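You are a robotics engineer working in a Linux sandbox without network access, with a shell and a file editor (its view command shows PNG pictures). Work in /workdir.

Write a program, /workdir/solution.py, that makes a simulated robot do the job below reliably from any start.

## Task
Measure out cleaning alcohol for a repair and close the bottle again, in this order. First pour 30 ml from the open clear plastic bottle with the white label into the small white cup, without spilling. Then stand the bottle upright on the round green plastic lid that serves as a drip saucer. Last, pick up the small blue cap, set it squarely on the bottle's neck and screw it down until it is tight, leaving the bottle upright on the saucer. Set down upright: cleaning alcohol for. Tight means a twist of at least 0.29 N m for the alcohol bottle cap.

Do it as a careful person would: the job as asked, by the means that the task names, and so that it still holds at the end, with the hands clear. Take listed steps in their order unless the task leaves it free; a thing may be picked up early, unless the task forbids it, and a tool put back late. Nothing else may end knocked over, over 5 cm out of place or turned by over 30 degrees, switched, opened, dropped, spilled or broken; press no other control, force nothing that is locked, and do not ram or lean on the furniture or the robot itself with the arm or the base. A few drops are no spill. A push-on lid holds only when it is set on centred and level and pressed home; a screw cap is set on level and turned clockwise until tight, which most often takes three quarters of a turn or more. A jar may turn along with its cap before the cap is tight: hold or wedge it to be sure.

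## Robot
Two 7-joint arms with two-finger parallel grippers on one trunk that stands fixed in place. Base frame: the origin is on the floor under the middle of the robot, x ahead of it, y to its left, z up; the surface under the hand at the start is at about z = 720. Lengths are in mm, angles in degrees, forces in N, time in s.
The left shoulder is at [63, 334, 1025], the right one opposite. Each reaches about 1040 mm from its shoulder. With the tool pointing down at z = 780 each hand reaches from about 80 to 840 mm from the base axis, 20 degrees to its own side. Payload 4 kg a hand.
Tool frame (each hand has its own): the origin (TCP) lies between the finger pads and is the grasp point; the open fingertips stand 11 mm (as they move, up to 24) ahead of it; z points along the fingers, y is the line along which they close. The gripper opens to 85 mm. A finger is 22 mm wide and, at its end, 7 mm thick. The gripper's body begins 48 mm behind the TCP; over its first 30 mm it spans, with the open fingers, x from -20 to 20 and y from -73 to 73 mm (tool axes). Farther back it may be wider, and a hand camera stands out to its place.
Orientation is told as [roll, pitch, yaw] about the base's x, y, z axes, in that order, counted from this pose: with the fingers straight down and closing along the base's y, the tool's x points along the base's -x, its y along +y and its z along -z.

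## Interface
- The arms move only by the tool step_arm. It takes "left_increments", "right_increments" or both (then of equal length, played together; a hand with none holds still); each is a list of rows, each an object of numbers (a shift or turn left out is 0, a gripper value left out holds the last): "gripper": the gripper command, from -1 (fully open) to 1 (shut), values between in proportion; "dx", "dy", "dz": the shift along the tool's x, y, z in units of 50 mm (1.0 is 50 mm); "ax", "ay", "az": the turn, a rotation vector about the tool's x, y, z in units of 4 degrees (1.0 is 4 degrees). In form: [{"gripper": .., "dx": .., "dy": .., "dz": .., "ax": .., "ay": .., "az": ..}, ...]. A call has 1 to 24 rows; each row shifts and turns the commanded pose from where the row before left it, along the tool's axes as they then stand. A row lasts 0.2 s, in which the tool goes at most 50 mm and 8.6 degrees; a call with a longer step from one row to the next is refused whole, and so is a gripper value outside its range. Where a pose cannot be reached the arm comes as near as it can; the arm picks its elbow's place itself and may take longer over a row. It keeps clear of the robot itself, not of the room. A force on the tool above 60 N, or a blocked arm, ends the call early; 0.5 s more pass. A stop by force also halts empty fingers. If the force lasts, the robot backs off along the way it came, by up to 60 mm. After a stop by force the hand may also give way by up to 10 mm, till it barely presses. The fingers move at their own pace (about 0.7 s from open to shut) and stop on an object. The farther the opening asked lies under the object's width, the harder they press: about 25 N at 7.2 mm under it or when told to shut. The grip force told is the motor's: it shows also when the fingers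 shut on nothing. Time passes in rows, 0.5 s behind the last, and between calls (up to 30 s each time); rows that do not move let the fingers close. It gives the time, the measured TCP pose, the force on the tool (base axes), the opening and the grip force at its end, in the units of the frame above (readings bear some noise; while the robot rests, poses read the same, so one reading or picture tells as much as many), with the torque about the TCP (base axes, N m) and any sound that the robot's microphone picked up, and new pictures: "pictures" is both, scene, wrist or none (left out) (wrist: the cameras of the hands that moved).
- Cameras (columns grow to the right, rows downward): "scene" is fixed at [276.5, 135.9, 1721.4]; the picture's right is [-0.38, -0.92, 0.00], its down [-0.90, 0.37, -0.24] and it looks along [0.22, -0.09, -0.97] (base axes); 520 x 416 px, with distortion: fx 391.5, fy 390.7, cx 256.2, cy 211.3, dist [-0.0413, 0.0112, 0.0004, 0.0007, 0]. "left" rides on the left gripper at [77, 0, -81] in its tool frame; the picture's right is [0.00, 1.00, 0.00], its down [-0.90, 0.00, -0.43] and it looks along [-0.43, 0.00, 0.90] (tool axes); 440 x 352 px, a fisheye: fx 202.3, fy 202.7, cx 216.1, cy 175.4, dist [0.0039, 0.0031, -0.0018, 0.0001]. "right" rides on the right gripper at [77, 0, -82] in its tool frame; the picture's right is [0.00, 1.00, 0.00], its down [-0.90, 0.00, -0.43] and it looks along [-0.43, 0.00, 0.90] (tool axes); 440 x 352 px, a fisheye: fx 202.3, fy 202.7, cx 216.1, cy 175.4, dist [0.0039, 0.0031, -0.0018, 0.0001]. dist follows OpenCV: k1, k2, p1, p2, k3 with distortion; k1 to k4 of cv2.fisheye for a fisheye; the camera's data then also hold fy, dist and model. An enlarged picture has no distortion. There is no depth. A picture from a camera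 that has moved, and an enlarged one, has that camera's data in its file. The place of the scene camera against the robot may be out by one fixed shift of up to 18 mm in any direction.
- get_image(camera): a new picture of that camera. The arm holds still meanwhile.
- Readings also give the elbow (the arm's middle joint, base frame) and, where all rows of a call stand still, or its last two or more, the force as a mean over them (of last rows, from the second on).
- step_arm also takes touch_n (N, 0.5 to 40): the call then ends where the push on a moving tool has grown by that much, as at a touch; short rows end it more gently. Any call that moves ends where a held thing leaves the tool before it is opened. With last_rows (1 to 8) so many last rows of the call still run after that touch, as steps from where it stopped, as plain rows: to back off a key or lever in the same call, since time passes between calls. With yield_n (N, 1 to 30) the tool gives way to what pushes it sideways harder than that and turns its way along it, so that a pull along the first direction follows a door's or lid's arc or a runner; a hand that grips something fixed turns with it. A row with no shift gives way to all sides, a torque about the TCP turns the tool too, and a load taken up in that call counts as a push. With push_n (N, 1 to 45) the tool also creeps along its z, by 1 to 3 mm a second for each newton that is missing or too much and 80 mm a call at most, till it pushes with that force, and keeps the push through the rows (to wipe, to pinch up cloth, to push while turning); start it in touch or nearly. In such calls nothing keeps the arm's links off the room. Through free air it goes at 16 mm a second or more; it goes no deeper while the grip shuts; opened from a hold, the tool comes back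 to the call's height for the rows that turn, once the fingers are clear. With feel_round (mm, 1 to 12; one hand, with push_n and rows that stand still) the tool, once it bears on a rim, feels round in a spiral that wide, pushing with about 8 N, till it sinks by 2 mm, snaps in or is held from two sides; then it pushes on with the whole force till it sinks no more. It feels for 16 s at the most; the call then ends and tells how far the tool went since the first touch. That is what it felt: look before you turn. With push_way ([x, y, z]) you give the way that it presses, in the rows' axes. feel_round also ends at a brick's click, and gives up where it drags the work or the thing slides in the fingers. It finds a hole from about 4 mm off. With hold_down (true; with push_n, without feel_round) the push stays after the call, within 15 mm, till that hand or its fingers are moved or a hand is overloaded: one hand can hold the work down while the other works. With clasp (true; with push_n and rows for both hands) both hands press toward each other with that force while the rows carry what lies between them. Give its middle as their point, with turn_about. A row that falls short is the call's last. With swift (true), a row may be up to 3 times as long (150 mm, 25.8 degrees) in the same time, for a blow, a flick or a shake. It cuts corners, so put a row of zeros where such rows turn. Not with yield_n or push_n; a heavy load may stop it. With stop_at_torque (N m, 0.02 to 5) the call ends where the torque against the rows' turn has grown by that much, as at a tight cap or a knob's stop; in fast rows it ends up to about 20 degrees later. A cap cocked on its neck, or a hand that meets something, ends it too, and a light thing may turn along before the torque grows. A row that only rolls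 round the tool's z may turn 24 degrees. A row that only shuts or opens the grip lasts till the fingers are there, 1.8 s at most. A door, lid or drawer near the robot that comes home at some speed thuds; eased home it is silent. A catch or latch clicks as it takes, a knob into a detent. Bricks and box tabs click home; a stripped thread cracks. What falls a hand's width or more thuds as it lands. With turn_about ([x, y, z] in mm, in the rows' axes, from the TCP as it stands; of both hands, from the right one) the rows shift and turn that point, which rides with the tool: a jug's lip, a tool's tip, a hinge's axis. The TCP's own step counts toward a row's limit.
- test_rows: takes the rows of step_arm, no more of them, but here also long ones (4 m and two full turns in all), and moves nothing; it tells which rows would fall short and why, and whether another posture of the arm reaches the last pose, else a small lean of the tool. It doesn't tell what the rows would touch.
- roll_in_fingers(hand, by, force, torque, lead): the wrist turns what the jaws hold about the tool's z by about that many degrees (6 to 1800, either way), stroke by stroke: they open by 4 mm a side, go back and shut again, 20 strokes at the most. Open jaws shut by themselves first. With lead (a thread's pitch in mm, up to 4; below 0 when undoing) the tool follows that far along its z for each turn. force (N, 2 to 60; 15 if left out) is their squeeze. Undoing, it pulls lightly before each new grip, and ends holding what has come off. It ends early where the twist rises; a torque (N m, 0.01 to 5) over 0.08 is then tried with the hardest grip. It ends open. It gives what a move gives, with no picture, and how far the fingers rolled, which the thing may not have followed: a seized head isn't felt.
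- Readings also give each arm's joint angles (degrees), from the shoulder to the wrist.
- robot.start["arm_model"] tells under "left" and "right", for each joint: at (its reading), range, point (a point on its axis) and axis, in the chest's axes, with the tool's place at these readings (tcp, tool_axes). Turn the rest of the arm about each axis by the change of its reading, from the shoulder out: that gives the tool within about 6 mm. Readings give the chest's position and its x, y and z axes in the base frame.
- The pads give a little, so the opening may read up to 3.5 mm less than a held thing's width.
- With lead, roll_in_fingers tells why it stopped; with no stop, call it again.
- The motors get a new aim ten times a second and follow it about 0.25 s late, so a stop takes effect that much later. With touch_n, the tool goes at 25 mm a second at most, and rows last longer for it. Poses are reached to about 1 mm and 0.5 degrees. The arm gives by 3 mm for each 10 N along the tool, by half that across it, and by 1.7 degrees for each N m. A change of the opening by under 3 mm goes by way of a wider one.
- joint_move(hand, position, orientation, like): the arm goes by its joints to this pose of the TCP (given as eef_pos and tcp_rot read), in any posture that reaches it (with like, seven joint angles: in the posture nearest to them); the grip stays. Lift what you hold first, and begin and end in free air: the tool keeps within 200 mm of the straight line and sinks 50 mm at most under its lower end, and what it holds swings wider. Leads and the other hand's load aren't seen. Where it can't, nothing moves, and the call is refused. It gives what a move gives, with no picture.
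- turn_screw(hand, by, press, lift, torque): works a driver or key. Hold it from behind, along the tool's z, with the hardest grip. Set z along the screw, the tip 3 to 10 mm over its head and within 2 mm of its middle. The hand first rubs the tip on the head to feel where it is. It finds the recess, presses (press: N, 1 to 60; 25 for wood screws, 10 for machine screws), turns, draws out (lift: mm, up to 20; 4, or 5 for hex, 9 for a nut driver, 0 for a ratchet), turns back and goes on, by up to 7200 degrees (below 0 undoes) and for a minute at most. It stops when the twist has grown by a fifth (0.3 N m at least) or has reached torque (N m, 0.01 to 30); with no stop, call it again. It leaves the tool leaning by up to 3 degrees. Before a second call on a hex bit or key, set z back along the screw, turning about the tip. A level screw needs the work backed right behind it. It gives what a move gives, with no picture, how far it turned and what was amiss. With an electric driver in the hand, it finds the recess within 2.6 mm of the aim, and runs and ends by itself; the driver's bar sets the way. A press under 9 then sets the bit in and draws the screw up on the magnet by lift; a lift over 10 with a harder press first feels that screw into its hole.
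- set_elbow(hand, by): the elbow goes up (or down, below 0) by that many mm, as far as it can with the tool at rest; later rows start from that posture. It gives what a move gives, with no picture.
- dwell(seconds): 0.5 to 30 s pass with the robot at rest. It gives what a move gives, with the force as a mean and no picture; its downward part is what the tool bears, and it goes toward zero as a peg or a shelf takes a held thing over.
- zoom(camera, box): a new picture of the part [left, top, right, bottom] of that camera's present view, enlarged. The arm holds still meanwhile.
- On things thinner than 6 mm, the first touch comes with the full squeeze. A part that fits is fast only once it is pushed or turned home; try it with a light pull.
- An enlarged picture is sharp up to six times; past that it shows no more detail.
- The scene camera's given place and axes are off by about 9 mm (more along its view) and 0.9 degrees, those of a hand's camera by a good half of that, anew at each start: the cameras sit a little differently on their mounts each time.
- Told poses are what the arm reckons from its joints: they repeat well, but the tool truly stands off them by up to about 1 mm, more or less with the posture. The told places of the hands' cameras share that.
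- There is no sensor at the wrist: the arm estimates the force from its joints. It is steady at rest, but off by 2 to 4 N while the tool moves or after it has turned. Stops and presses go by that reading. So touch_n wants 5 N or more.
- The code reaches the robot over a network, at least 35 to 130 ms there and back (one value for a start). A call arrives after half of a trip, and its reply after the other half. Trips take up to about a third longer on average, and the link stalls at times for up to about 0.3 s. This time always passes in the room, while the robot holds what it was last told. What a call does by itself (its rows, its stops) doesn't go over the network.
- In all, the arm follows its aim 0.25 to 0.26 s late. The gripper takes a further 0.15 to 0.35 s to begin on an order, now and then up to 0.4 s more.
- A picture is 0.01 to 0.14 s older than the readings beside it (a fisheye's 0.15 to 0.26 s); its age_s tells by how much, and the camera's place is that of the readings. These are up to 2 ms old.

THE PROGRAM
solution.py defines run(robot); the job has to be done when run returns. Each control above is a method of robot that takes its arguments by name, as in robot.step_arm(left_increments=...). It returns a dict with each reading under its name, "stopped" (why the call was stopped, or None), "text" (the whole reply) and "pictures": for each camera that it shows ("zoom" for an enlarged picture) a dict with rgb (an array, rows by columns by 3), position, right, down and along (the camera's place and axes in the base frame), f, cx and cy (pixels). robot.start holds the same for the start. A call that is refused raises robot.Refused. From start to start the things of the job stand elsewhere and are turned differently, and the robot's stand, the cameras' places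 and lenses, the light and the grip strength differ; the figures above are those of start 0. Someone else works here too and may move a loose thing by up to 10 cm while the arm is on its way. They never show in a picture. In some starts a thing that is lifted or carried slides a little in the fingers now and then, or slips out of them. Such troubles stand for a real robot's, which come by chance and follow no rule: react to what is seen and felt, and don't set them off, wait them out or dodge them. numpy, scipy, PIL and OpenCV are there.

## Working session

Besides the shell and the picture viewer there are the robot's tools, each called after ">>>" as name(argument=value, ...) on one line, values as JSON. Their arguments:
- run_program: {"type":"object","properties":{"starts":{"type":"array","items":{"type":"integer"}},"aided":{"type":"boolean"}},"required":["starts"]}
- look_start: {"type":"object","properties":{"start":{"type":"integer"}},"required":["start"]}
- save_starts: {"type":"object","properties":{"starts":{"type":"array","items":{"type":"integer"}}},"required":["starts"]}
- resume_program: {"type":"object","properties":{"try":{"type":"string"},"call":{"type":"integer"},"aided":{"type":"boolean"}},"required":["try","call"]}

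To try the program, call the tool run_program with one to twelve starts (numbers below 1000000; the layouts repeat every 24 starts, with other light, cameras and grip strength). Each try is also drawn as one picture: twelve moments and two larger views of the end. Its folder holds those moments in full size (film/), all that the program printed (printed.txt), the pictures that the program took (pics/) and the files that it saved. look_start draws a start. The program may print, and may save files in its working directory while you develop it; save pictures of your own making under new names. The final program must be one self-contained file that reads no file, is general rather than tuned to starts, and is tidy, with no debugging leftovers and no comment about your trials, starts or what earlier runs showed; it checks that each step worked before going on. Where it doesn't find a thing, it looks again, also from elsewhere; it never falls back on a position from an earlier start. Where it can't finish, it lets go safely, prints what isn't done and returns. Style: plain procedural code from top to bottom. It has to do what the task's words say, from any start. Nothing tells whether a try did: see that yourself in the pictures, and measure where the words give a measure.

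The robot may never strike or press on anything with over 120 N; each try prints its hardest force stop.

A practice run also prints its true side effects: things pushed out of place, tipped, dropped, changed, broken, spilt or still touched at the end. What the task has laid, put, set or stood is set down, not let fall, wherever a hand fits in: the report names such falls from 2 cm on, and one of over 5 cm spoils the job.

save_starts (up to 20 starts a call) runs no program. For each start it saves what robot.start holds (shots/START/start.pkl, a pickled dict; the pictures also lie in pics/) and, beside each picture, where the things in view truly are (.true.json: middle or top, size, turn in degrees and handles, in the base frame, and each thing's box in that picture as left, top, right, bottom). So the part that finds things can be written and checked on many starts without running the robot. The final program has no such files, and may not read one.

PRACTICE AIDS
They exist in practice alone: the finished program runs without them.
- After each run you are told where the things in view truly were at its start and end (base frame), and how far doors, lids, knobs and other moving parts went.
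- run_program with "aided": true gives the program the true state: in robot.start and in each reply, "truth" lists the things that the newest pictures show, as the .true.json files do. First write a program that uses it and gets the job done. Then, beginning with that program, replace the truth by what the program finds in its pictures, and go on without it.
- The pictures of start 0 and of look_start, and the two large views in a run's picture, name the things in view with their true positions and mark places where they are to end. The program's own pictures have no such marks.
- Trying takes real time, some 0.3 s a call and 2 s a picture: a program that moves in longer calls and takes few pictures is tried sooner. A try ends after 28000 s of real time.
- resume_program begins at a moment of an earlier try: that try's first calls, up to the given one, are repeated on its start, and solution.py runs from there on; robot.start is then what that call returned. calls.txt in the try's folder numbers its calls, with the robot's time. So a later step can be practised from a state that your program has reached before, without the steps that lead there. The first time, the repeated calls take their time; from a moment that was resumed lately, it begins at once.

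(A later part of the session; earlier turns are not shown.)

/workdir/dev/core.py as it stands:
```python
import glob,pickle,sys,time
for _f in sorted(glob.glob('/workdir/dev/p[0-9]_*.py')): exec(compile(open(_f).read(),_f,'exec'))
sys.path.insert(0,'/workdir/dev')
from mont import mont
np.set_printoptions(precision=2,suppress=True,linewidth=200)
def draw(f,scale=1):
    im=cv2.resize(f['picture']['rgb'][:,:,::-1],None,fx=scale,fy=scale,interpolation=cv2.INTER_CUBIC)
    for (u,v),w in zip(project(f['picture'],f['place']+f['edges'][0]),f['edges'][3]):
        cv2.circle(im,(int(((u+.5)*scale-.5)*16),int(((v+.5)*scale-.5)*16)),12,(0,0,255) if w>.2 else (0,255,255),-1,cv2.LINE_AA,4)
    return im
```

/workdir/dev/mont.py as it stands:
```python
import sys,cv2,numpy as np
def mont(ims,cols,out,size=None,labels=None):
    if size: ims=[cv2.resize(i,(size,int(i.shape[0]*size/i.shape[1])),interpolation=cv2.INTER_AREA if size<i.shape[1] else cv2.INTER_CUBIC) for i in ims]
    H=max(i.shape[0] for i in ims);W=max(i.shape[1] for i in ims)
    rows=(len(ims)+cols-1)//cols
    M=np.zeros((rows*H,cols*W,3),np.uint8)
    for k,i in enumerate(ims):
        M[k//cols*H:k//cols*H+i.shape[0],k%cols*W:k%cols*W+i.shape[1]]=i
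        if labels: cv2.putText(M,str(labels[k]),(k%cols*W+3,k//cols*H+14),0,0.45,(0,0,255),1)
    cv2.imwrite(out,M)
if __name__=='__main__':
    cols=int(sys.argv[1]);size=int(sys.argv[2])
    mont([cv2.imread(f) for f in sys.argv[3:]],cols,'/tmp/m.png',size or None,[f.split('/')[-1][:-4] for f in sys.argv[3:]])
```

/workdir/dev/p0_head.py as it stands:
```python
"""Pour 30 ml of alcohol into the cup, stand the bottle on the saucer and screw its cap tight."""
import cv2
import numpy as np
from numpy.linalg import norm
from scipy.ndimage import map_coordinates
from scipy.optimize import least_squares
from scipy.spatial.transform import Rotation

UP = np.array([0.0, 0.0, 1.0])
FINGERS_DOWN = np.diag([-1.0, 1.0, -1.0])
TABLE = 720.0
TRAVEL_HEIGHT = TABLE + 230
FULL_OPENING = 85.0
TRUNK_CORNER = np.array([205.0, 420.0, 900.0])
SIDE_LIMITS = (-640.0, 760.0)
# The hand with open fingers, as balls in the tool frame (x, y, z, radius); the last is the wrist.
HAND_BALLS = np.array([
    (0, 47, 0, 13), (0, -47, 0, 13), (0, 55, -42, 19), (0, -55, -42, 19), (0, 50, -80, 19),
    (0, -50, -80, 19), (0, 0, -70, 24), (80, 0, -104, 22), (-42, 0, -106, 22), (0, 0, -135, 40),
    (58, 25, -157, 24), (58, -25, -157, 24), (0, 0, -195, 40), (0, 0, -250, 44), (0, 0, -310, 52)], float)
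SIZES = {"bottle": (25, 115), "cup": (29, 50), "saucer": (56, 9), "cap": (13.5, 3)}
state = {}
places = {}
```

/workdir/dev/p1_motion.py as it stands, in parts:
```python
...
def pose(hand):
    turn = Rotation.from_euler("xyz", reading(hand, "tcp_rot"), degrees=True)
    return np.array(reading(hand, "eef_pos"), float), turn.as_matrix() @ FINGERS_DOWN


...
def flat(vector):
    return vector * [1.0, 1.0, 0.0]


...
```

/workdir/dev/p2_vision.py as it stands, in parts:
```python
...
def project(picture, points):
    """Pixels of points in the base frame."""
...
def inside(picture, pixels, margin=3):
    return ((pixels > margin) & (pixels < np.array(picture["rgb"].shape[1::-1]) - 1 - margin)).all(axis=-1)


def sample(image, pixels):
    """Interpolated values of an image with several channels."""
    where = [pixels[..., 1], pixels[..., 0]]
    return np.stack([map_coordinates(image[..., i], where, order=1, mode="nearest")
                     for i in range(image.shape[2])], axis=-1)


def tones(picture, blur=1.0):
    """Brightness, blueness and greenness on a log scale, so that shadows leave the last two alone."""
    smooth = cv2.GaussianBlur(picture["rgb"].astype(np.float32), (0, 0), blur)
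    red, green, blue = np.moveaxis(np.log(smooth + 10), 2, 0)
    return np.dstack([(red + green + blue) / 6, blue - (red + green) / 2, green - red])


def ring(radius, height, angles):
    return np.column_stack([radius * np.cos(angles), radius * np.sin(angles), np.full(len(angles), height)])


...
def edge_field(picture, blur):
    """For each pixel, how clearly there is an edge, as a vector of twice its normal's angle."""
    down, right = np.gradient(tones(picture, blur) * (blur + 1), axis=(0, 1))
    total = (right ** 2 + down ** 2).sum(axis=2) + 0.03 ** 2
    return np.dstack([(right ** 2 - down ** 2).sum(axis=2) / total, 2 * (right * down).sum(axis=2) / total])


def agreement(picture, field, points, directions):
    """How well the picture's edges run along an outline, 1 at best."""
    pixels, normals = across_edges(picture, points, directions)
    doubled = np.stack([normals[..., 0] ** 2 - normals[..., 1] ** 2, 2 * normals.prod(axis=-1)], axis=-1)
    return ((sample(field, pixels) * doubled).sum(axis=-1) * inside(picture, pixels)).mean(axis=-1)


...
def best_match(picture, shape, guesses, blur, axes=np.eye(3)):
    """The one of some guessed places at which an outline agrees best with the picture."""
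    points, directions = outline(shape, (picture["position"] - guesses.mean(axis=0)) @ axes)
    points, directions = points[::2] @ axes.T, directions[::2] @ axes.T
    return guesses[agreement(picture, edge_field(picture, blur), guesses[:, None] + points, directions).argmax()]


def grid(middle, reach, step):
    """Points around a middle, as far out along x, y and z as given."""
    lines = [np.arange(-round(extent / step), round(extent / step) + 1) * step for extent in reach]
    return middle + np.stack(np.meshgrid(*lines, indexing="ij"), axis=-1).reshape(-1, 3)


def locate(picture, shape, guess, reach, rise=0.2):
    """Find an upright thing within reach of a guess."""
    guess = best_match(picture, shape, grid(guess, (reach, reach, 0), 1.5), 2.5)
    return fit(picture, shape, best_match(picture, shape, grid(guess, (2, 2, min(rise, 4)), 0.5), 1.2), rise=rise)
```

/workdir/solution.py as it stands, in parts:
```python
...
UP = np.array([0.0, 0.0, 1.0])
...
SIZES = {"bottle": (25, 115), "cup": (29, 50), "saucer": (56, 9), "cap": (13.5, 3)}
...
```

View /tmp/m.png

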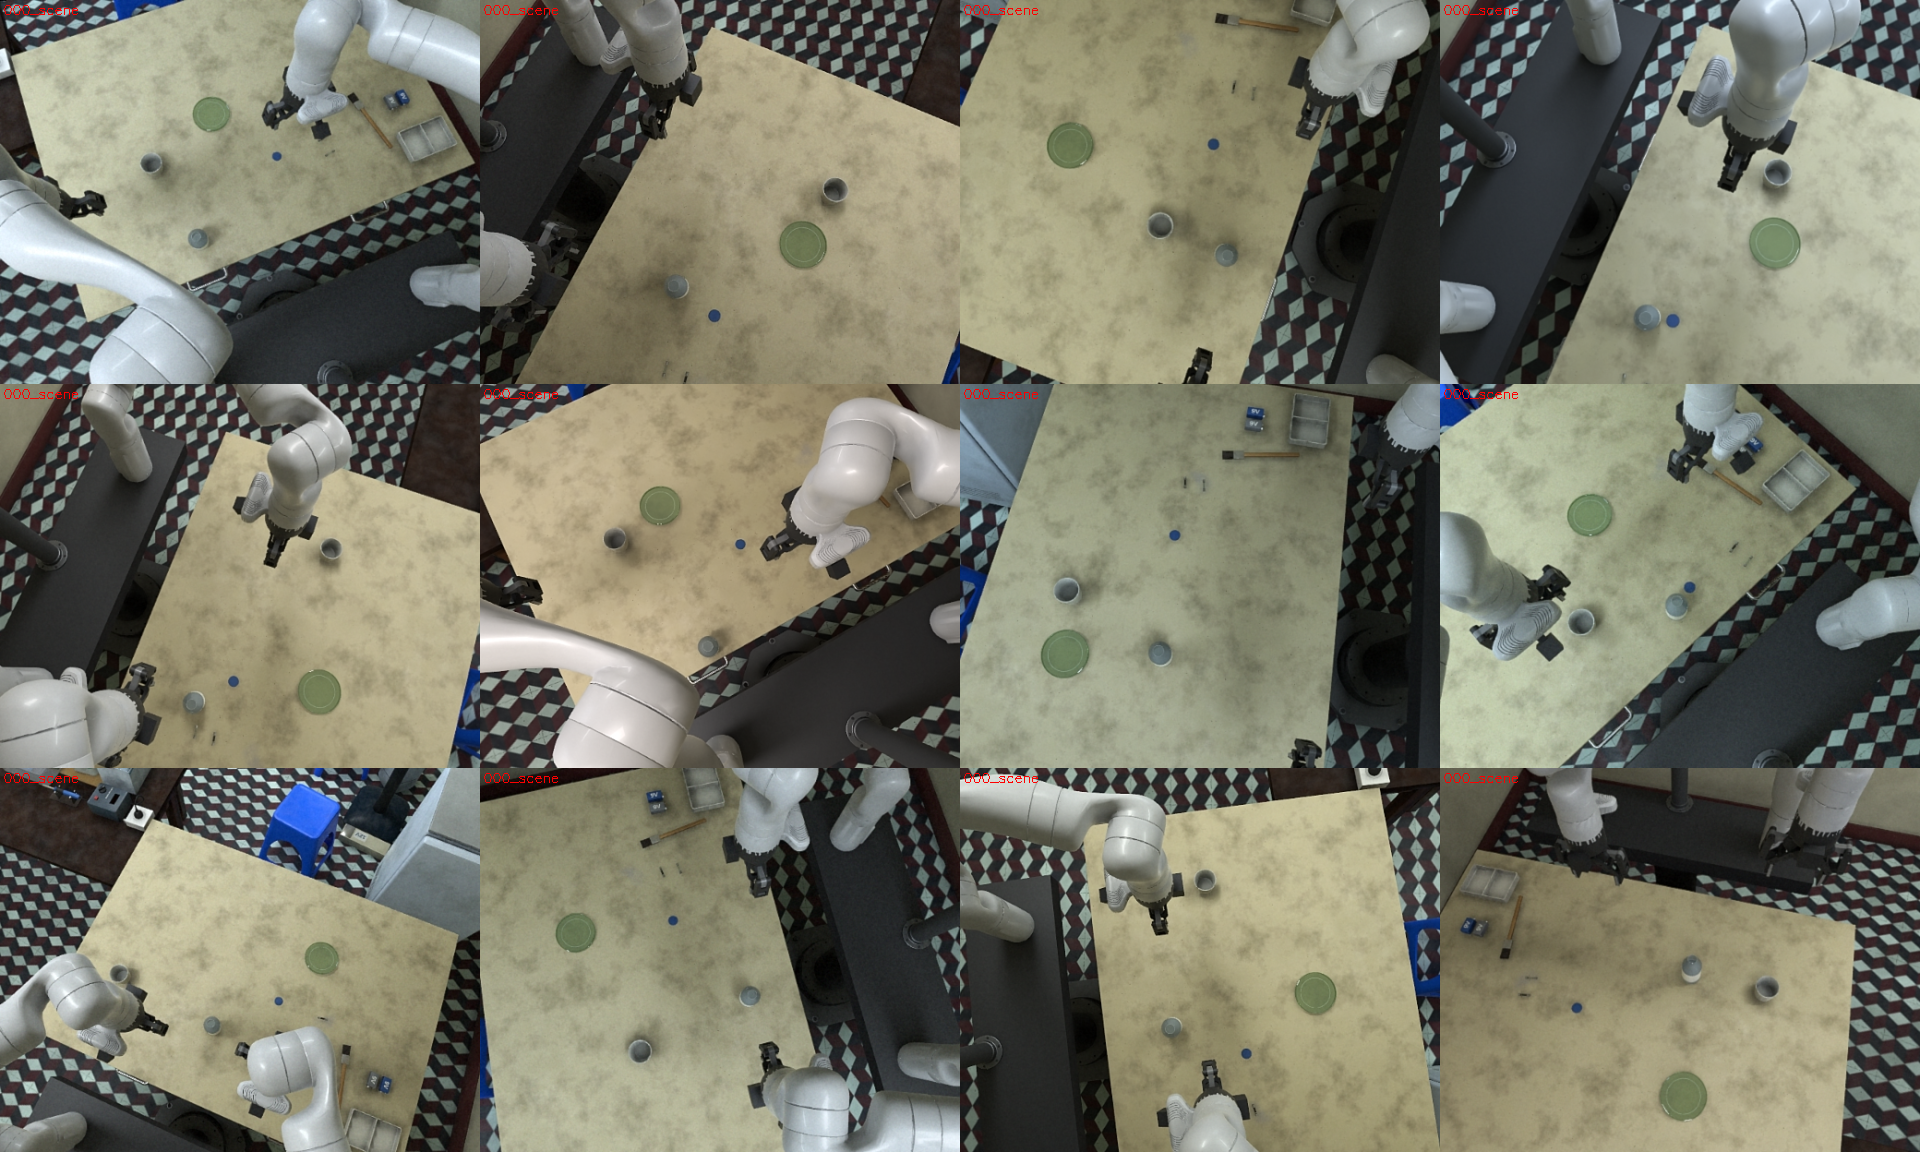

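```bash
cd /workdir; cat > /tmp/a.py <<'E'
exec(open('/workdir/dev/core.py').read())
ims=[]
for s in (0,5,6,23):
    d=pickle.load(open(f'runs/013_start{s}/data.pkl','rb'))
    w=[x for x in d if x['kind']=='wide' and x['cam']=='left'][0]; w2=[x for x in d if x['kind']=='wide' and x['cam']=='right'][0]
    ims+= [w['pic']['rgb'][:,:,::-1],w2['pic']['rgb'][:,:,::-1]]
    print(w['pic'].keys())
mont(ims,4,'/tmp/m.png')
E
python3 /tmp/a.py
```

```text
dict_keys(['position', 'right', 'down', 'along', 'f', 'cx', 'cy', 'fy', 'dist', 'model', 'age_s', 'rgb'])
dict_keys(['position', 'right', 'down', 'along', 'f', 'cx', 'cy', 'fy', 'dist', 'model', 'age_s', 'rgb'])
dict_keys(['position', 'right', 'down', 'along', 'f', 'cx', 'cy', 'fy', 'dist', 'model', 'age_s', 'rgb'])
dict_keys(['position', 'right', 'down', 'along', 'f', 'cx', 'cy', 'fy', 'dist', 'model', 'age_s', 'rgb'])
```

View /tmp/m.png

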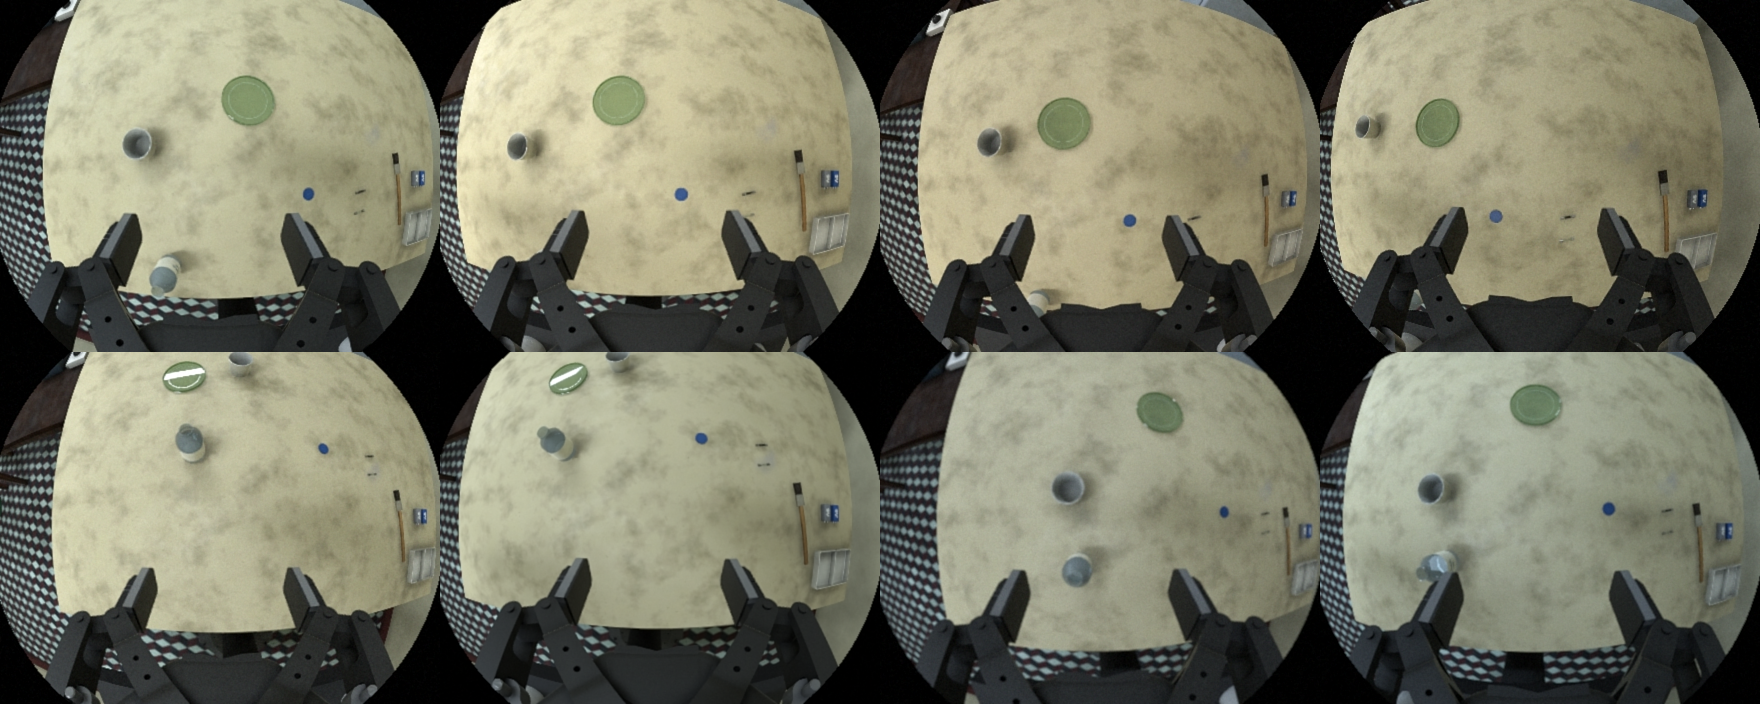

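```bash
cd /workdir; cat >> dev/core.py <<'E'
NAMES={'bottle':'bottle','cup':'cup','lid':'saucer','cap':'cap'}
import json
def true_places(things):
    return {NAMES[t['name'].split()[-1]]:np.array(t['centre'][:2]+[t['foot_top_z'][0]],float) for t in things if t['name'].split()[-1] in NAMES}
def shot(s):
    d=pickle.load(open(f'/workdir/shots/{s}/start.pkl','rb')); T={}
    for c in ('left','right','scene'): T.update(true_places(json.load(open(f'/workdir/shots/{s}/pics/000_{c}.true.json'))['things']))
    return d,T
E
cat > /tmp/a.py <<'E'
exec(open('/workdir/dev/core.py').read())
R={n:[] for n in SIZES}; TT=[]
for s in range(40):
    d,T=shot(s)
    for c in ('scene',):
        p=d['pictures'][c]; t=tones(p)
        g=project(p,grid(np.array([700,0,720.]),(300,400,0),20)); g=g[inside(p,g)]
        v=sample(t,g); tab=np.median(v,0); TT.append(np.r_[tab,np.median(abs(v-tab),0)])
        for th in json.load(open(f'shots/{s}/pics/000_{c}.true.json'))['things']:
            n=NAMES.get(th['name'].split()[-1])
            if n and 'box' in th:
                b=np.array(th['box']); m=(b[:2]+b[2:])/2-.5; h=(b[2:]-b[:2])/4
                px=m+np.random.uniform(-1,1,(50,2))*h
                R[n].append(np.median(sample(t,px),0)-tab)
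print('table',np.percentile(TT,[0,50,100],axis=0))
for n in R: print(n,len(R[n]),'\n',np.percentile(R[n],[0,10,50,90,100],axis=0).T)
for s in (0,5,6,23):
    for x in pickle.load(open(f'runs/013_start{s}/data.pkl','rb')):
        if x['kind']=='wide' and x['cam']!='scene':
            p=x['pic']; t=tones(p)
            g=project(p,grid(np.array([700,0,720.]),(300,400,0),20)); g=g[inside(p,g)]
            v=sample(t,g); tab=np.median(v,0)
            print(s,x['cam'],tab,*[(n,sample(t,project(p,(q+UP*SIZES[n][1]*.7)[None]))[0]-tab) for n,q in x['truth'].items() if inside(p,project(p,q))])
E
python3 /tmp/a.py | sed 's/array//g'
```

```text
table [[ 2.39 -0.33 -0.1   0.03  0.01  0.  ]
 [ 2.54 -0.2  -0.02  0.05  0.02  0.  ]
 [ 2.62 -0.11  0.04  0.07  0.03  0.01]]
bottle 40 
 [[-0.2  -0.19 -0.14 -0.09  0.03]
 [ 0.19  0.2   0.23  0.25  0.29]
 [ 0.11  0.11  0.11  0.12  0.13]]
cup 40 
 [[-0.47 -0.39 -0.29 -0.15 -0.09]
 [ 0.15  0.16  0.18  0.21  0.23]
 [ 0.05  0.05  0.06  0.07  0.07]]
saucer 40 
 [[-0.23 -0.18 -0.15 -0.12 -0.1 ]
 [-0.09 -0.08 -0.06 -0.03 -0.02]
 [ 0.12  0.13  0.13  0.14  0.14]]
cap 37 
 [[-0.4  -0.39 -0.35 -0.34 -0.31]
 [ 0.7   0.71  0.77  0.83  0.86]
 [ 0.32  0.34  0.38  0.42  0.44]]
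0 left [ 2.59 -0.19 -0.  ] ('bottle', ([-0.2 ,  0.24,  0.13], dtype=float32)) ('cup', ([-0.22,  0.18,  0.06], dtype=float32)) ('saucer', ([-0.13, -0.06,  0.13], dtype=float32)) ('cap', ([-0.41,  0.81,  0.42], dtype=float32))
0 left [ 2.61 -0.19 -0.  ] ('bottle', ([0.01, 0.24, 0.11], dtype=float32)) ('cup', ([-0.06,  0.04,  0.01], dtype=float32)) ('saucer', ([-0.15, -0.03,  0.12], dtype=float32)) ('cap', ([-0.12,  0.14,  0.04], dtype=float32))
0 left [ 2.57 -0.19 -0.01] ('bottle', ([-0.06,  0.26,  0.13], dtype=float32)) ('cup', ([-0.04,  0.15,  0.04], dtype=float32)) ('saucer', ([-0.15, -0.06,  0.13], dtype=float32)) ('cap', ([-0.14,  0.23,  0.07], dtype=float32))
0 left [ 2.59 -0.19 -0.01] ('bottle', ([-1.4 ,  0.22, -0.01], dtype=float32)) ('cup', ([-0.19,  0.19,  0.07], dtype=float32)) ('saucer', ([-0.15, -0.07,  0.13], dtype=float32)) ('cap', ([-0.21,  0.44,  0.17], dtype=float32))
0 left [ 2.56 -0.19 -0.  ] ('cup', ([-1.1 ,  0.09,  0.07], dtype=float32)) ('saucer', ([-0.13, -0.07,  0.13], dtype=float32)) ('cap', ([-0.39,  0.9 ,  0.48], dtype=float32))
0 right [ 2.62 -0.22 -0.03] ('bottle', ([-0.54,  0.22,  0.08], dtype=float32)) ('cup', ([-0.46,  0.16,  0.06], dtype=float32)) ('saucer', ([-0.12, -0.07,  0.13], dtype=float32)) ('cap', ([-0.31,  0.81,  0.4 ], dtype=float32))
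0 right [ 2.57 -0.21 -0.03] ('bottle', ([-1.36,  0.2 , -0.08], dtype=float32)) ('cup', ([-0.18, -0.06,  0.  ], dtype=float32)) ('saucer', ([0.21, 0.2 , 0.04], dtype=float32)) ('cap', ([-0.25,  0.78,  0.36], dtype=float32))
0 right [ 2.65 -0.19 -0.03] ('bottle', ([-0.24,  0.14,  0.1 ], dtype=float32)) ('cup', ([-0.2 , -0.06,  0.  ], dtype=float32)) ('saucer', ([-0.17, -0.07,  0.12], dtype=float32)) ('cap', ([-0.25,  0.64,  0.28], dtype=float32))
0 right [ 2.66 -0.2  -0.03] ('bottle', ([-1.5 ,  0.21,  0.03], dtype=float32)) ('cup', ([-0.42,  0.13,  0.05], dtype=float32)) ('saucer', ([-0.18, -0.09,  0.13], dtype=float32))
0 right [ 2.66 -0.19 -0.03] ('bottle', ([-0.29,  0.13,  0.09], dtype=float32)) ('cup', ([-0.26,  0.12,  0.04], dtype=float32))
0 right [ 2.63 -0.21 -0.03] ('cup', ([-0.15,  0.12,  0.04], dtype=float32)) ('saucer', ([-0.14, -0.07,  0.12], dtype=float32)) ('cap', ([-0.58,  0.2 ,  0.04], dtype=float32))
5 left [ 2.53 -0.24 -0.05] ('bottle', ([-0.52,  0.24,  0.06], dtype=float32)) ('cup', ([-0.45,  0.17,  0.08], dtype=float32)) ('saucer', ([-0.14, -0.04,  0.12], dtype=float32)) ('cap', ([-0.28,  0.81,  0.38], dtype=float32))
5 left [ 2.52 -0.24 -0.05] ('bottle', ([0.02, 0.25, 0.11], dtype=float32)) ('saucer', ([-0.16, -0.03,  0.13], dtype=float32)) ('cap', ([-0.13,  0.38,  0.13], dtype=float32))
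5 left [ 2.55 -0.24 -0.05] ('bottle', ([-0.06,  0.28,  0.12], dtype=float32)) ('cup', ([-0.13,  0.19,  0.06], dtype=float32)) ('saucer', ([-0.16, -0.07,  0.12], dtype=float32)) ('cap', ([-0.21,  0.53,  0.23], dtype=float32))
5 left [ 2.53 -0.24 -0.05] ('bottle', ([-1.34,  0.19,  0.13], dtype=float32)) ('cup', ([0.1 , 0.04, 0.01], dtype=float32)) ('saucer', ([-0.14, -0.04,  0.13], dtype=float32)) ('cap', ([-0.08,  0.21,  0.07], dtype=float32))
5 left [ 2.48 -0.25 -0.05] ('cup', ([-0.35,  0.18,  0.06], dtype=float32)) ('saucer', ([-0.12, -0.04,  0.13], dtype=float32)) ('cap', ([-0.29,  0.55,  0.24], dtype=float32))
5 right [ 2.52 -0.22 -0.03] ('bottle', ([-0.45,  0.16,  0.09], dtype=float32)) ('cup', ([-0.38,  0.15,  0.05], dtype=float32)) ('saucer', ([-0.13, -0.05,  0.14], dtype=float32)) ('cap', ([-0.21,  0.57,  0.22], dtype=float32))
5 right [ 2.5  -0.22 -0.03] ('bottle', ([-1.22,  0.21,  0.04], dtype=float32)) ('saucer', ([-0.11, -0.05,  0.13], dtype=float32)) ('cap', ([-0.22,  0.69,  0.28], dtype=float32))
5 right [ 2.55 -0.19 -0.02] ('bottle', ([-0.24,  0.15,  0.1 ], dtype=float32)) ('cup', ([-0.18, -0.05, -0.  ], dtype=float32)) ('saucer', ([-0.19, -0.04,  0.13], dtype=float32)) ('cap', ([-0.25,  0.62,  0.25], dtype=float32))
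5 right [ 2.56 -0.19 -0.02] ('cup', ([-0.43,  0.15,  0.06], dtype=float32)) ('saucer', ([-0.43,  0.23,  0.07], dtype=float32))
5 right [ 2.51 -0.2  -0.03] ('bottle', ([-0.25,  0.17,  0.09], dtype=float32)) ('cup', ([-0.1 ,  0.1 ,  0.03], dtype=float32))
5 right [ 2.52 -0.2  -0.02] ('cup', ([-0.17, -0.07, -0.01], dtype=float32)) ('saucer', ([-0.18, -0.06,  0.13], dtype=float32)) ('cap', ([-0.3 ,  0.66,  0.28], dtype=float32))
6 left [ 2.58 -0.18 -0.01] ('bottle', ([-0.27,  0.16,  0.09], dtype=float32)) ('cup', ([-0.18,  0.18,  0.06], dtype=float32)) ('saucer', ([0.07, 0.12, 0.05], dtype=float32)) ('cap', ([-0.31,  0.65,  0.3 ], dtype=float32))
6 left [ 2.58 -0.19 -0.01] ('bottle', ([-0.04,  0.22,  0.11], dtype=float32)) ('cup', ([0.  , 0.17, 0.05], dtype=float32)) ('saucer', ([-0.12, -0.03,  0.14], dtype=float32)) ('cap', ([-0.06,  0.13,  0.03], dtype=float32))
6 left [ 2.57 -0.19 -0.01] ('bottle', ([-0.13,  0.26,  0.13], dtype=float32)) ('cup', ([-0.1 ,  0.19,  0.06], dtype=float32)) ('saucer', ([-0.11, -0.05,  0.14], dtype=float32)) ('cap', ([-0.26,  0.58,  0.24], dtype=float32))
6 left [ 2.55 -0.18 -0.01] ('cup', ([-0.26,  0.19,  0.07], dtype=float32)) ('saucer', ([-0.07, -0.07,  0.13], dtype=float32)) ('cap', ([-0.32,  0.84,  0.44], dtype=float32))
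6 left [ 2.53 -0.18 -0.01] ('bottle', ([-0.72,  0.19,  0.07], dtype=float32)) ('cup', ([-0.2 ,  0.2 ,  0.06], dtype=float32)) ('saucer', ([-0.09, -0.07,  0.13], dtype=float32)) ('cap', ([-0.29,  0.79,  0.4 ], dtype=float32))
6 right [ 2.56 -0.16  0.01] ('bottle', ([-0.25,  0.19,  0.11], dtype=float32)) ('cup', ([-0.28,  0.16,  0.06], dtype=float32)) ('saucer', ([0.22, 0.15, 0.01], dtype=float32)) ('cap', ([-0.32,  0.83,  0.42], dtype=float32))
6 right [ 2.49 -0.15  0.01] ('bottle', ([-0.25,  0.14,  0.1 ], dtype=float32)) ('saucer', ([-0.09, -0.06,  0.13], dtype=float32)) ('cap', ([-0.25,  0.77,  0.36], dtype=float32))
6 right [ 2.57 -0.15  0.01] ('cup', ([-0.11, -0.02,  0.  ], dtype=float32)) ('saucer', ([-0.11, -0.06,  0.12], dtype=float32)) ('cap', ([-0.25,  0.73,  0.33], dtype=float32))
6 right [ 2.52 -0.14  0.01] ('bottle', ([-1.37,  0.14, -0.01], dtype=float32)) ('cup', ([-0.37,  0.14,  0.06], dtype=float32)) ('saucer', ([-0.1 , -0.08,  0.13], dtype=float32))
6 right [ 2.58 -0.14  0.01] ('bottle', ([-0.24,  0.16,  0.09], dtype=float32)) ('cup', ([-0.1 ,  0.12,  0.04], dtype=float32)) ('saucer', ([-0.15, -0.08,  0.13], dtype=float32)) ('cap', ([-0.37,  0.72,  0.35], dtype=float32))
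6 right [ 2.59 -0.14  0.01] ('bottle', ([-0.19,  0.11,  0.1 ], dtype=float32)) ('cup', ([-0.32,  0.17,  0.06], dtype=float32)) ('saucer', ([-0.15, -0.09,  0.13], dtype=float32))
23 left [ 2.53 -0.13  0.01] ('bottle', ([-0.16,  0.22,  0.12], dtype=float32)) ('cup', ([-0.23,  0.19,  0.07], dtype=float32)) ('saucer', ([-0.17, -0.06,  0.14], dtype=float32)) ('cap', ([-0.37,  0.59,  0.26], dtype=float32))
23 left [ 2.53 -0.14  0.01] ('bottle', ([0.02, 0.22, 0.1 ], dtype=float32)) ('cup', ([-0.12,  0.2 ,  0.06], dtype=float32)) ('saucer', ([-0.18, -0.02,  0.14], dtype=float32)) ('cap', ([-0.06,  0.16,  0.04], dtype=float32))
23 left [ 2.55 -0.14  0.01] ('bottle', ([-0.  ,  0.27,  0.12], dtype=float32)) ('cup', ([-0.21,  0.21,  0.06], dtype=float32)) ('saucer', ([-0.19, -0.05,  0.13], dtype=float32)) ('cap', ([-0.24,  0.53,  0.21], dtype=float32))
23 left [ 2.53 -0.14  0.01] ('bottle', ([-0.02,  0.25,  0.11], dtype=float32)) ('cup', ([-0.28,  0.2 ,  0.05], dtype=float32)) ('saucer', ([-0.19, -0.04,  0.13], dtype=float32)) ('cap', ([-0.23,  0.51,  0.2 ], dtype=float32))
23 left [ 2.54 -0.14  0.01] ('saucer', ([-0.14, -0.05,  0.14], dtype=float32)) ('cap', ([-0.33,  0.84,  0.43], dtype=float32))
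23 right [ 2.53 -0.1   0.04] ('bottle', ([-0.03,  0.25,  0.11], dtype=float32)) ('cup', ([-0.34,  0.18,  0.06], dtype=float32)) ('saucer', ([-0.15, -0.05,  0.13], dtype=float32)) ('cap', ([-0.42,  0.84,  0.44], dtype=float32))
23 right [ 2.5  -0.09  0.04] ('bottle', ([-0.1 , -0.01,  0.02], dtype=float32)) ('cup', ([-0.14, -0.05,  0.  ], dtype=float32)) ('cap', ([-0.27,  0.77,  0.37], dtype=float32))
23 right [ 2.48 -0.11  0.04] ('saucer', ([-0.14, -0.03,  0.13], dtype=float32)) ('cap', ([-0.33,  0.87,  0.45], dtype=float32))
23 right [ 2.56 -0.07  0.04] ('bottle', ([-0.24,  0.16,  0.1 ], dtype=float32)) ('cup', ([-0.49,  0.11,  0.05], dtype=float32)) ('saucer', ([-0.22, -0.07,  0.12], dtype=float32))
23 right [ 2.54 -0.07  0.04] ('bottle', ([-0.34,  0.11,  0.09], dtype=float32)) ('cup', ([-0.37,  0.12,  0.04], dtype=float32))
23 right [ 2.56 -0.08  0.04] ('cup', ([-0.19, -0.04,  0.01], dtype=float32)) ('saucer', ([-0.19, -0.06,  0.14], dtype=float32))
```

```bash
cd /workdir; cat > /tmp/a.py <<'E'
exec(open('/workdir/dev/core.py').read())
ims=[]
for n in ('held0','held1','cup0','cup1'):
    d=pickle.load(open(f'runs/006_start0/{n}.pkl','rb')); ims.append(d['r']['pictures']['zoom']['rgb'][:,:,::-1])
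for s in (0,5,6,23):
    d=pickle.load(open(f'runs/013_start{s}/data.pkl','rb'))
    b=[x for x in d if x['kind']=='bottle' and x['cam']=='left']
    ims.append(b[1]['pic']['rgb'][:,:,::-1])
for s in (0,5,6,23):
    d=pickle.load(open(f'runs/013_start{s}/data.pkl','rb'))
    b=[x for x in d if x['kind']=='bottle' and x['cam']=='left']
    ims.append(b[2]['pic']['rgb'][:,:,::-1])
mont(ims,4,'/tmp/m.png',480)
E
python3 /tmp/a.py; cat dev/shapefit.py
```

```text
exec(open('/workdir/dev/core.py').read())
P=dict(cr=13.6,ch=2.2,cr2=12.8,ch2=3,ub=24,ut=29,uh=50,ui=27.5,sb=55,st=55,sh=9,br=24.7,bs=80,nr=11.7,nh=101,bh=115,ni=10.6,lr=25,lt=64,lb=17)
def shapes(p):
    return {'cap':dict(profile=[(p['cr'],0),(p['cr'],p['ch']),(p['cr2'],p['ch2'])],rings=[]),
    'cup':dict(profile=[(p['ub'],0),(p['ut'],p['uh'])],rings=[(p['ut'],p['uh'],True),(p['ui'],p['uh'],True)]),
    'saucer':dict(profile=[(p['sb'],0),(p['st'],p['sh'])],rings=[]),
    'bottle':dict(profile=[(p['br'],0),(p['br'],p['bs']),(p['nr'],p['nh']),(p['nr'],p['bh'])],rings=[(p['nr'],p['bh'],True),(p['ni'],p['bh'],True),(p['lr'],p['lt'],True),(p['lr'],p['lb'],False)])}
def corr(pic,c):
    A=np.column_stack([pic[k] for k in('right','down','along')]); B=A@rotation(c[3:])
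    return dict(pic,position=pic['position']+A@c[:3],right=B[:,0],down=B[:,1],along=B[:,2])
obs=[]
for s in (0,5,6,23):
    for i,d in enumerate(pickle.load(open(f'runs/013_start{s}/data.pkl','rb'))):
        if d['kind']!='wide' and d['cam']!='scene' and (s,i) not in((5,6),(5,15),(5,24)): d['key']=(s,d['cam']); d['id']=(s,i); obs.append(d)
keys=sorted({d['key'] for d in obs}); C={k:np.zeros(6) for k in keys}
names=list(P); P0=dict(P)
for it in range(5):
    S=shapes(P); rowsJ=[];rowsr=[]
    N=len(names)+6*len(keys)+3*len(obs)
    for j,d in enumerate(obs):
        n=d['kind']; T=d['truth'][n]; pic=corr(d['pic'],C[d['key']])
        f=d['f']=locate(pic,S[n],T,12 if it==0 else 3,rise=5 if it==0 else 1)
        if f['score']<.3: continue
        pts,edges,nor,w=f['edges']; eye=pic['position']-f['place']
        pts,dirs=outline(S[n],eye); px,nor=across_edges(pic,pts+f['place'],dirs); edges,w=nearest_edges(tones(pic),px,nor,4 if it<2 else 2.5); w*=inside(pic,px)
        g=((px-edges)*nor).sum(1); w=w/np.hypot(1,g/.7)
        def res(pts,c,dp): return ((project(corr(d['pic'],c),pts+T+dp)-edges)*nor).sum(1)*w
        r0=res(pts,C[d['key']],0); J=np.zeros((len(r0),N))
        for a,k in enumerate(names):
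            p2=outline(shapes(dict(P,**{k:P[k]+1e-5}))[n],eye)[0]
            if len(p2)==len(pts): J[:,a]=(res(p2,C[d['key']],0)-r0)/1e-5
        o=len(names)+6*keys.index(d['key'])
        for a in range(6): J[:,o+a]=(res(pts,C[d['key']]+np.eye(6)[a]*1e-4,0)-r0)/1e-4
        o=len(names)+6*len(keys)+3*j
        for a in range(3): J[:,o+a]=(res(pts,C[d['key']],np.eye(3)[a]*1e-4)-r0)/1e-4
        rowsJ.append(J);rowsr.append(r0)
    sig=np.r_[[2]*len(names),[4,4,4,.5,.5,.5]*len(keys),[.5]*3*len(obs)]
    cur=np.r_[[P[k]-P0[k] for k in names],np.concatenate([C[k] for k in keys]),np.zeros(3*len(obs))]
    x=np.linalg.lstsq(np.vstack(rowsJ+[np.diag(1/sig)]),-np.concatenate(rowsr+[cur/sig]),rcond=None)[0]
    for a,k in enumerate(names): P[k]+=x[a]
    for a,k in enumerate(keys): C[k]=C[k]+x[len(names)+6*a:][:6]
    print({k:round(float(v),2) for k,v in P.items()})
for k in keys: print(k,C[k])
print('pose noise',x[len(names)+6*len(keys):].reshape(-1,3).std(0))
for n in S: print(n,' '.join(f"{d['f']['score']:.2f}/{norm(d['f']['place']-d['truth'][n]):.1f}" for d in obs if d['kind']==n))
pickle.dump(C,open('/tmp/C.pkl','wb'))
mont([draw(d['f']) for d in obs if d['id'] in[(23,11),(23,13),(23,15),(23,17),(23,22),(23,28),(5,26),(5,11)]],4,'/tmp/m.png')
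```

View /tmp/m.png

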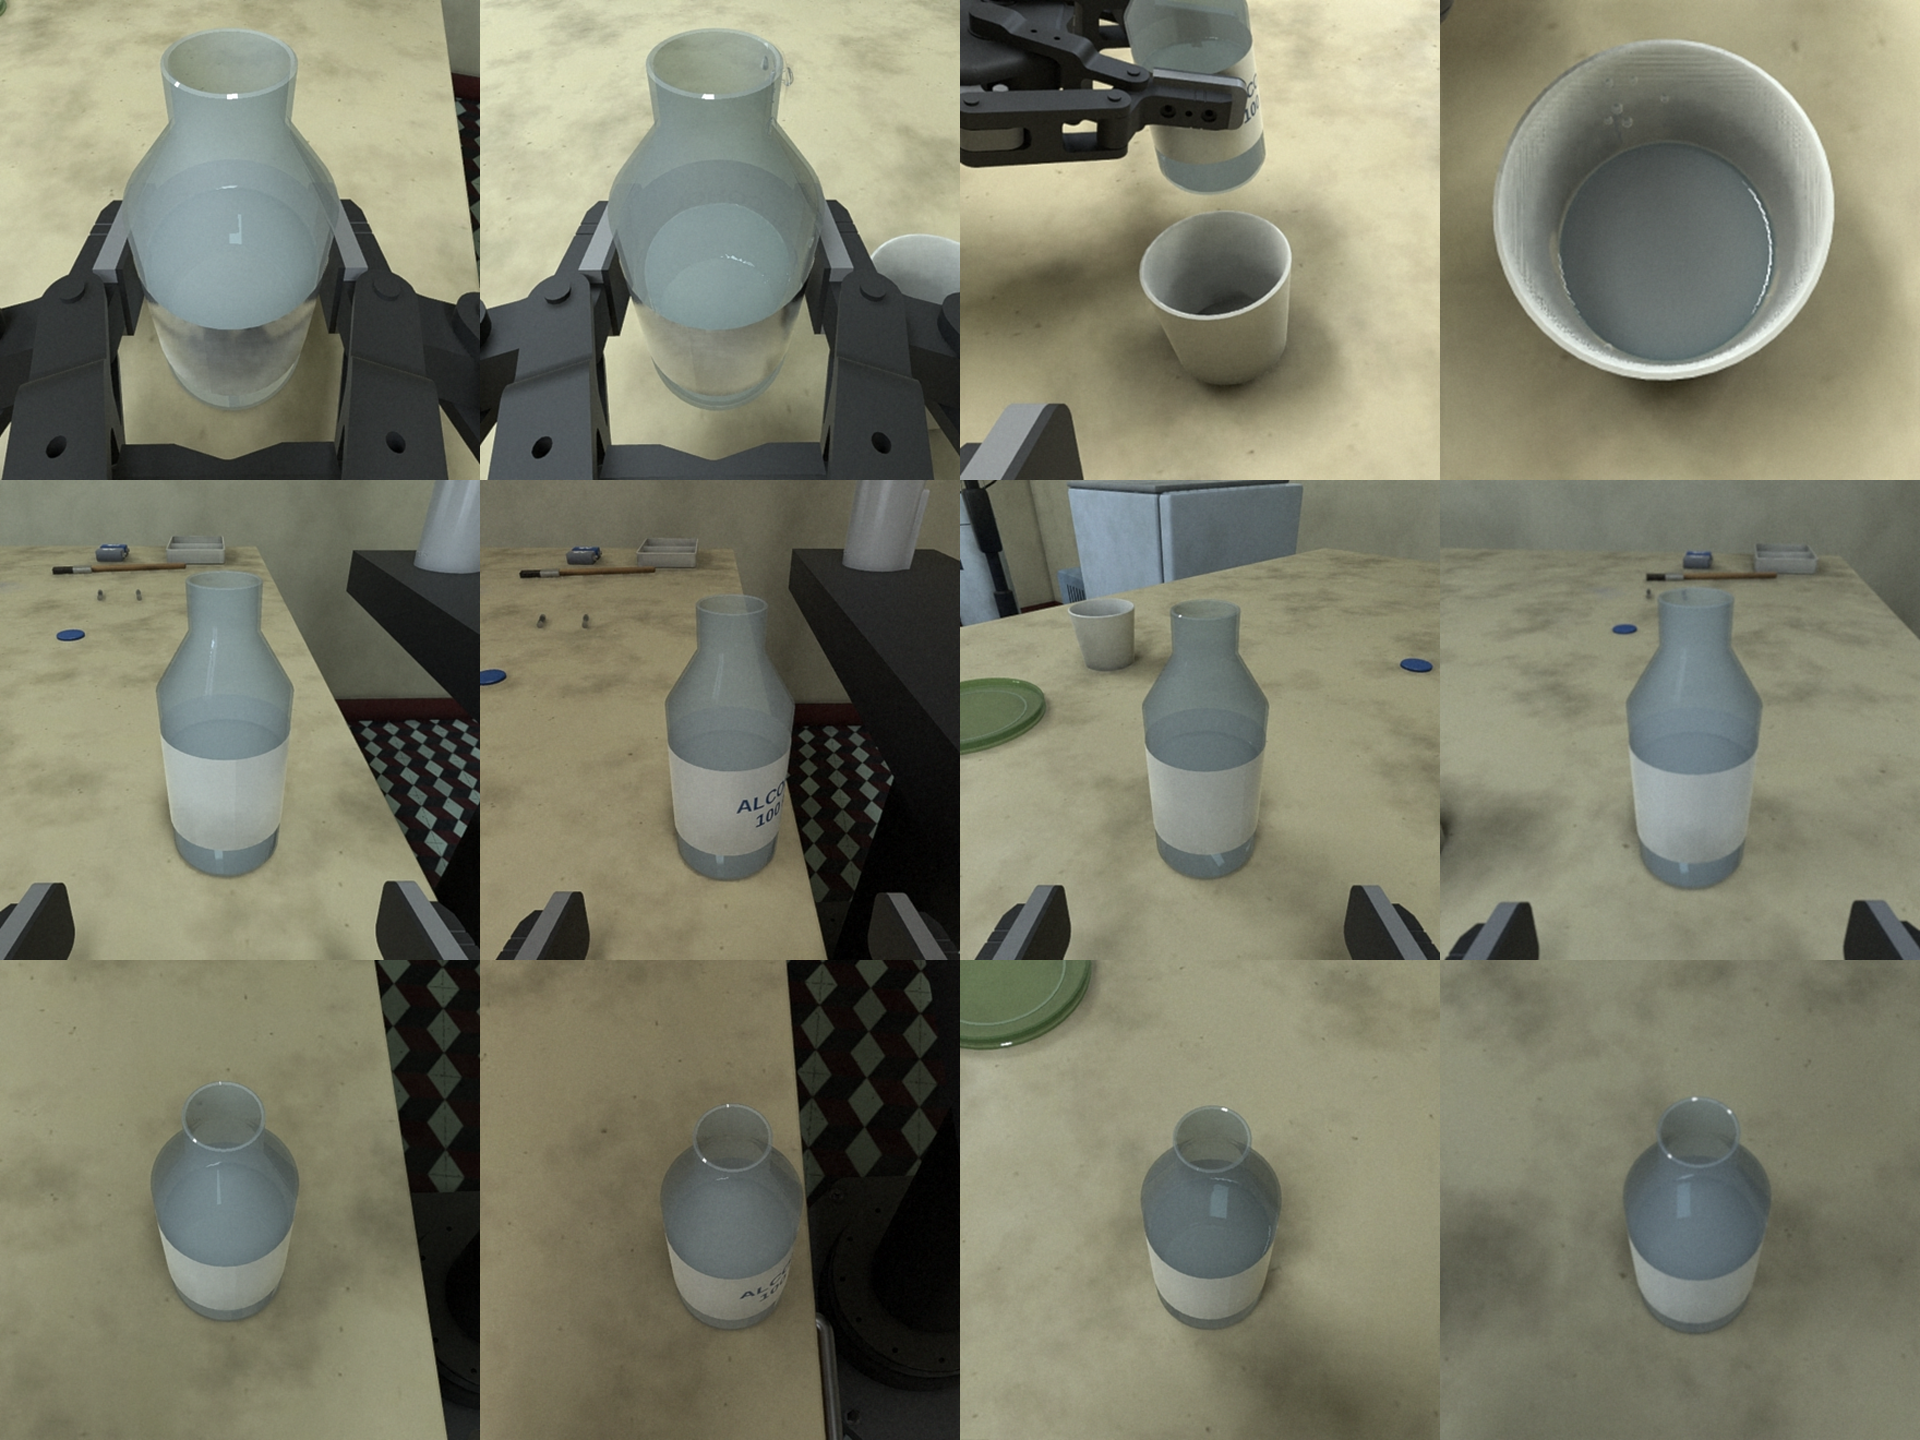

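```bash
cd /workdir; python3 - <<'E'
s=open('dev/p0_head.py').read()
s=s.replace('''state = {}
places = {}
''','''# Round things: a profile of (radius, height), and rings that show all round or on the near side only.
SHAPES = {
    "bottle": {"profile": [(24.8, 0), (24.8, 79.3), (11.8, 99.5), (11.8, 114.5)],
               "rings": [(11.8, 114.5, True), (10.8, 114.5, True), (25.1, 64, True), (25.1, 18.2, False)]},
    "cup": {"profile": [(24.6, 0), (29.7, 50)], "rings": [(29.7, 50, True), (28.2, 50, True)]},
    "saucer": {"profile": [(55.7, 0), (55.7, 8.3)], "rings": []},
    "cap": {"profile": [(13.7, 0), (13.7, 2.2), (12.8, 3.1)], "rings": []}}
# A patch of each thing: its height and radius, and its blueness and greenness beside the table's.
PATCHES = {"bottle": (80, 21, (0.19, 0.105)), "cup": (50, 25, (0.16, 0.055)),
           "saucer": (5, 50, (-0.06, 0.13)), "cap": (3, 11, (0.7, 0.33))}
LEAST_SCORES = {"bottle": 0.42, "cup": 0.42, "saucer": 0.6, "cap": 0.75}
MOUNT_PLAY = np.array([4, 4, 6, 0.5, 0.5, 0.5])
state = {}
places = {}
''')
open('dev/p0_head.py','w').write(s)
E
cat > /tmp/a.py <<'E'
exec(open('/workdir/dev/core.py').read())
ims=[]
for n in ('held0','held1'):
    d=pickle.load(open(f'runs/006_start0/{n}.pkl','rb')); p=d['r']['pictures']['zoom']; state['now']=d['last']
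    P,R=pose('left'); print(P,R[:,2],[ (t['centre'],t['tilt']) for t in d['r']['truth'] if t['name'].endswith('bottle')])
    g=P-UP*55+flat(R[:,2])*3
    t0=time.time()
    g2=best_match(p,SHAPES['bottle'],grid(g,(10,10,10),2),3)
    f=fit(p,SHAPES['bottle'],g2,rise=10,lean=3); f=fit(p,SHAPES['bottle'],f['place'],f['axes'],rise=10,lean=3)
    print(g,g2,f['place'],f['axes'][:,2],f['score'],time.time()-t0)
    ims.append(draw(f,2))
    eye=p['position']-f['place']; b=np.arctan2(eye[1],eye[0])+np.pi+np.linspace(-1,1,60)
    zs=np.arange(10,75,.25)
    pts=f['place']+zs[:,None,None]*f['axes'][:,2]+ring(23.8,0,b)
    v=sample(tones(p,.7),project(p,pts)); sl=np.median(np.gradient(v,axis=0),axis=1)*4
    for i in range(1,len(zs)-1):
        m=norm(sl,axis=1)
        if m[i]>m[i-1] and m[i]>m[i+1] and m[i]>.004: print(zs[i],sl[i]*100)
    im=np.clip((v-v.mean((0,1)))*900+128,0,255).astype(np.uint8)[::-1]
    ims.append(cv2.resize(np.hstack([im[:,:,i] for i in range(3)]),(880,880))[:,:,None].repeat(3,2))
d=pickle.load(open(f'runs/006_start0/cup1.pkl','rb')); p=d['r']['pictures']['zoom']
f=locate(p,SHAPES['cup'],true_places(d['r']['truth'])['cup'],12,10); print(f['place'],f['score'])
b=np.linspace(-np.pi,np.pi,90)
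F=edge_field(p,1)
res=[(agreement(p,F,f['place']+ring(r,z,b),ring(1,0,b+np.pi/2)),r,z) for r in np.arange(22,27,.1) for z in np.arange(0,25,.25)]
print(np.array(sorted(res)[-6:]))
mont(ims,2,'/tmp/m.png',760)
E
python3 /tmp/a.py
```

```text
[399.4 195.4 775.4] [ 0.33 -0.91 -0.26] [([400.0, 193.0, 777.0], 0)]
[400.39 192.67 720.4 ] [402.39 194.67 722.4 ] [401.94 195.38 722.74] [-0. -0.  1.] 0.5391966411905937 0.2744159698486328
49.75 [-0.46  0.04  0.23]
51.75 [ 1.39 -0.48 -0.7 ]
53.75 [-0.25 -0.31 -0.11]
65.0 [ 1.47 -1.48 -0.47]
71.75 [-0.43 -0.11 -0.02]
[662.9 321.8 810. ] [ 0.95 -0.17 -0.27] [([665.0, 321.0, 812.0], 1)]
[665.75 321.29 755.  ] [663.75 323.29 757.  ] [663.55 323.89 757.01] [ 0.   -0.01  1.  ] 0.657059435825068 0.18371224403381348
44.25 [-2.63 -0.41 -0.6 ]
47.0 [ 0.25 -0.35 -0.21]
65.75 [ 3.41 -1.56 -0.38]
[648.62 244.27 720.36] 0.6944787848731113
[[ 0.68 22.    6.75]
 [ 0.69 22.    6.5 ]
 [ 0.7  22.    6.25]
 [ 0.7  22.    5.5 ]
 [ 0.7  22.    6.  ]
 [ 0.7  22.    5.75]]
```

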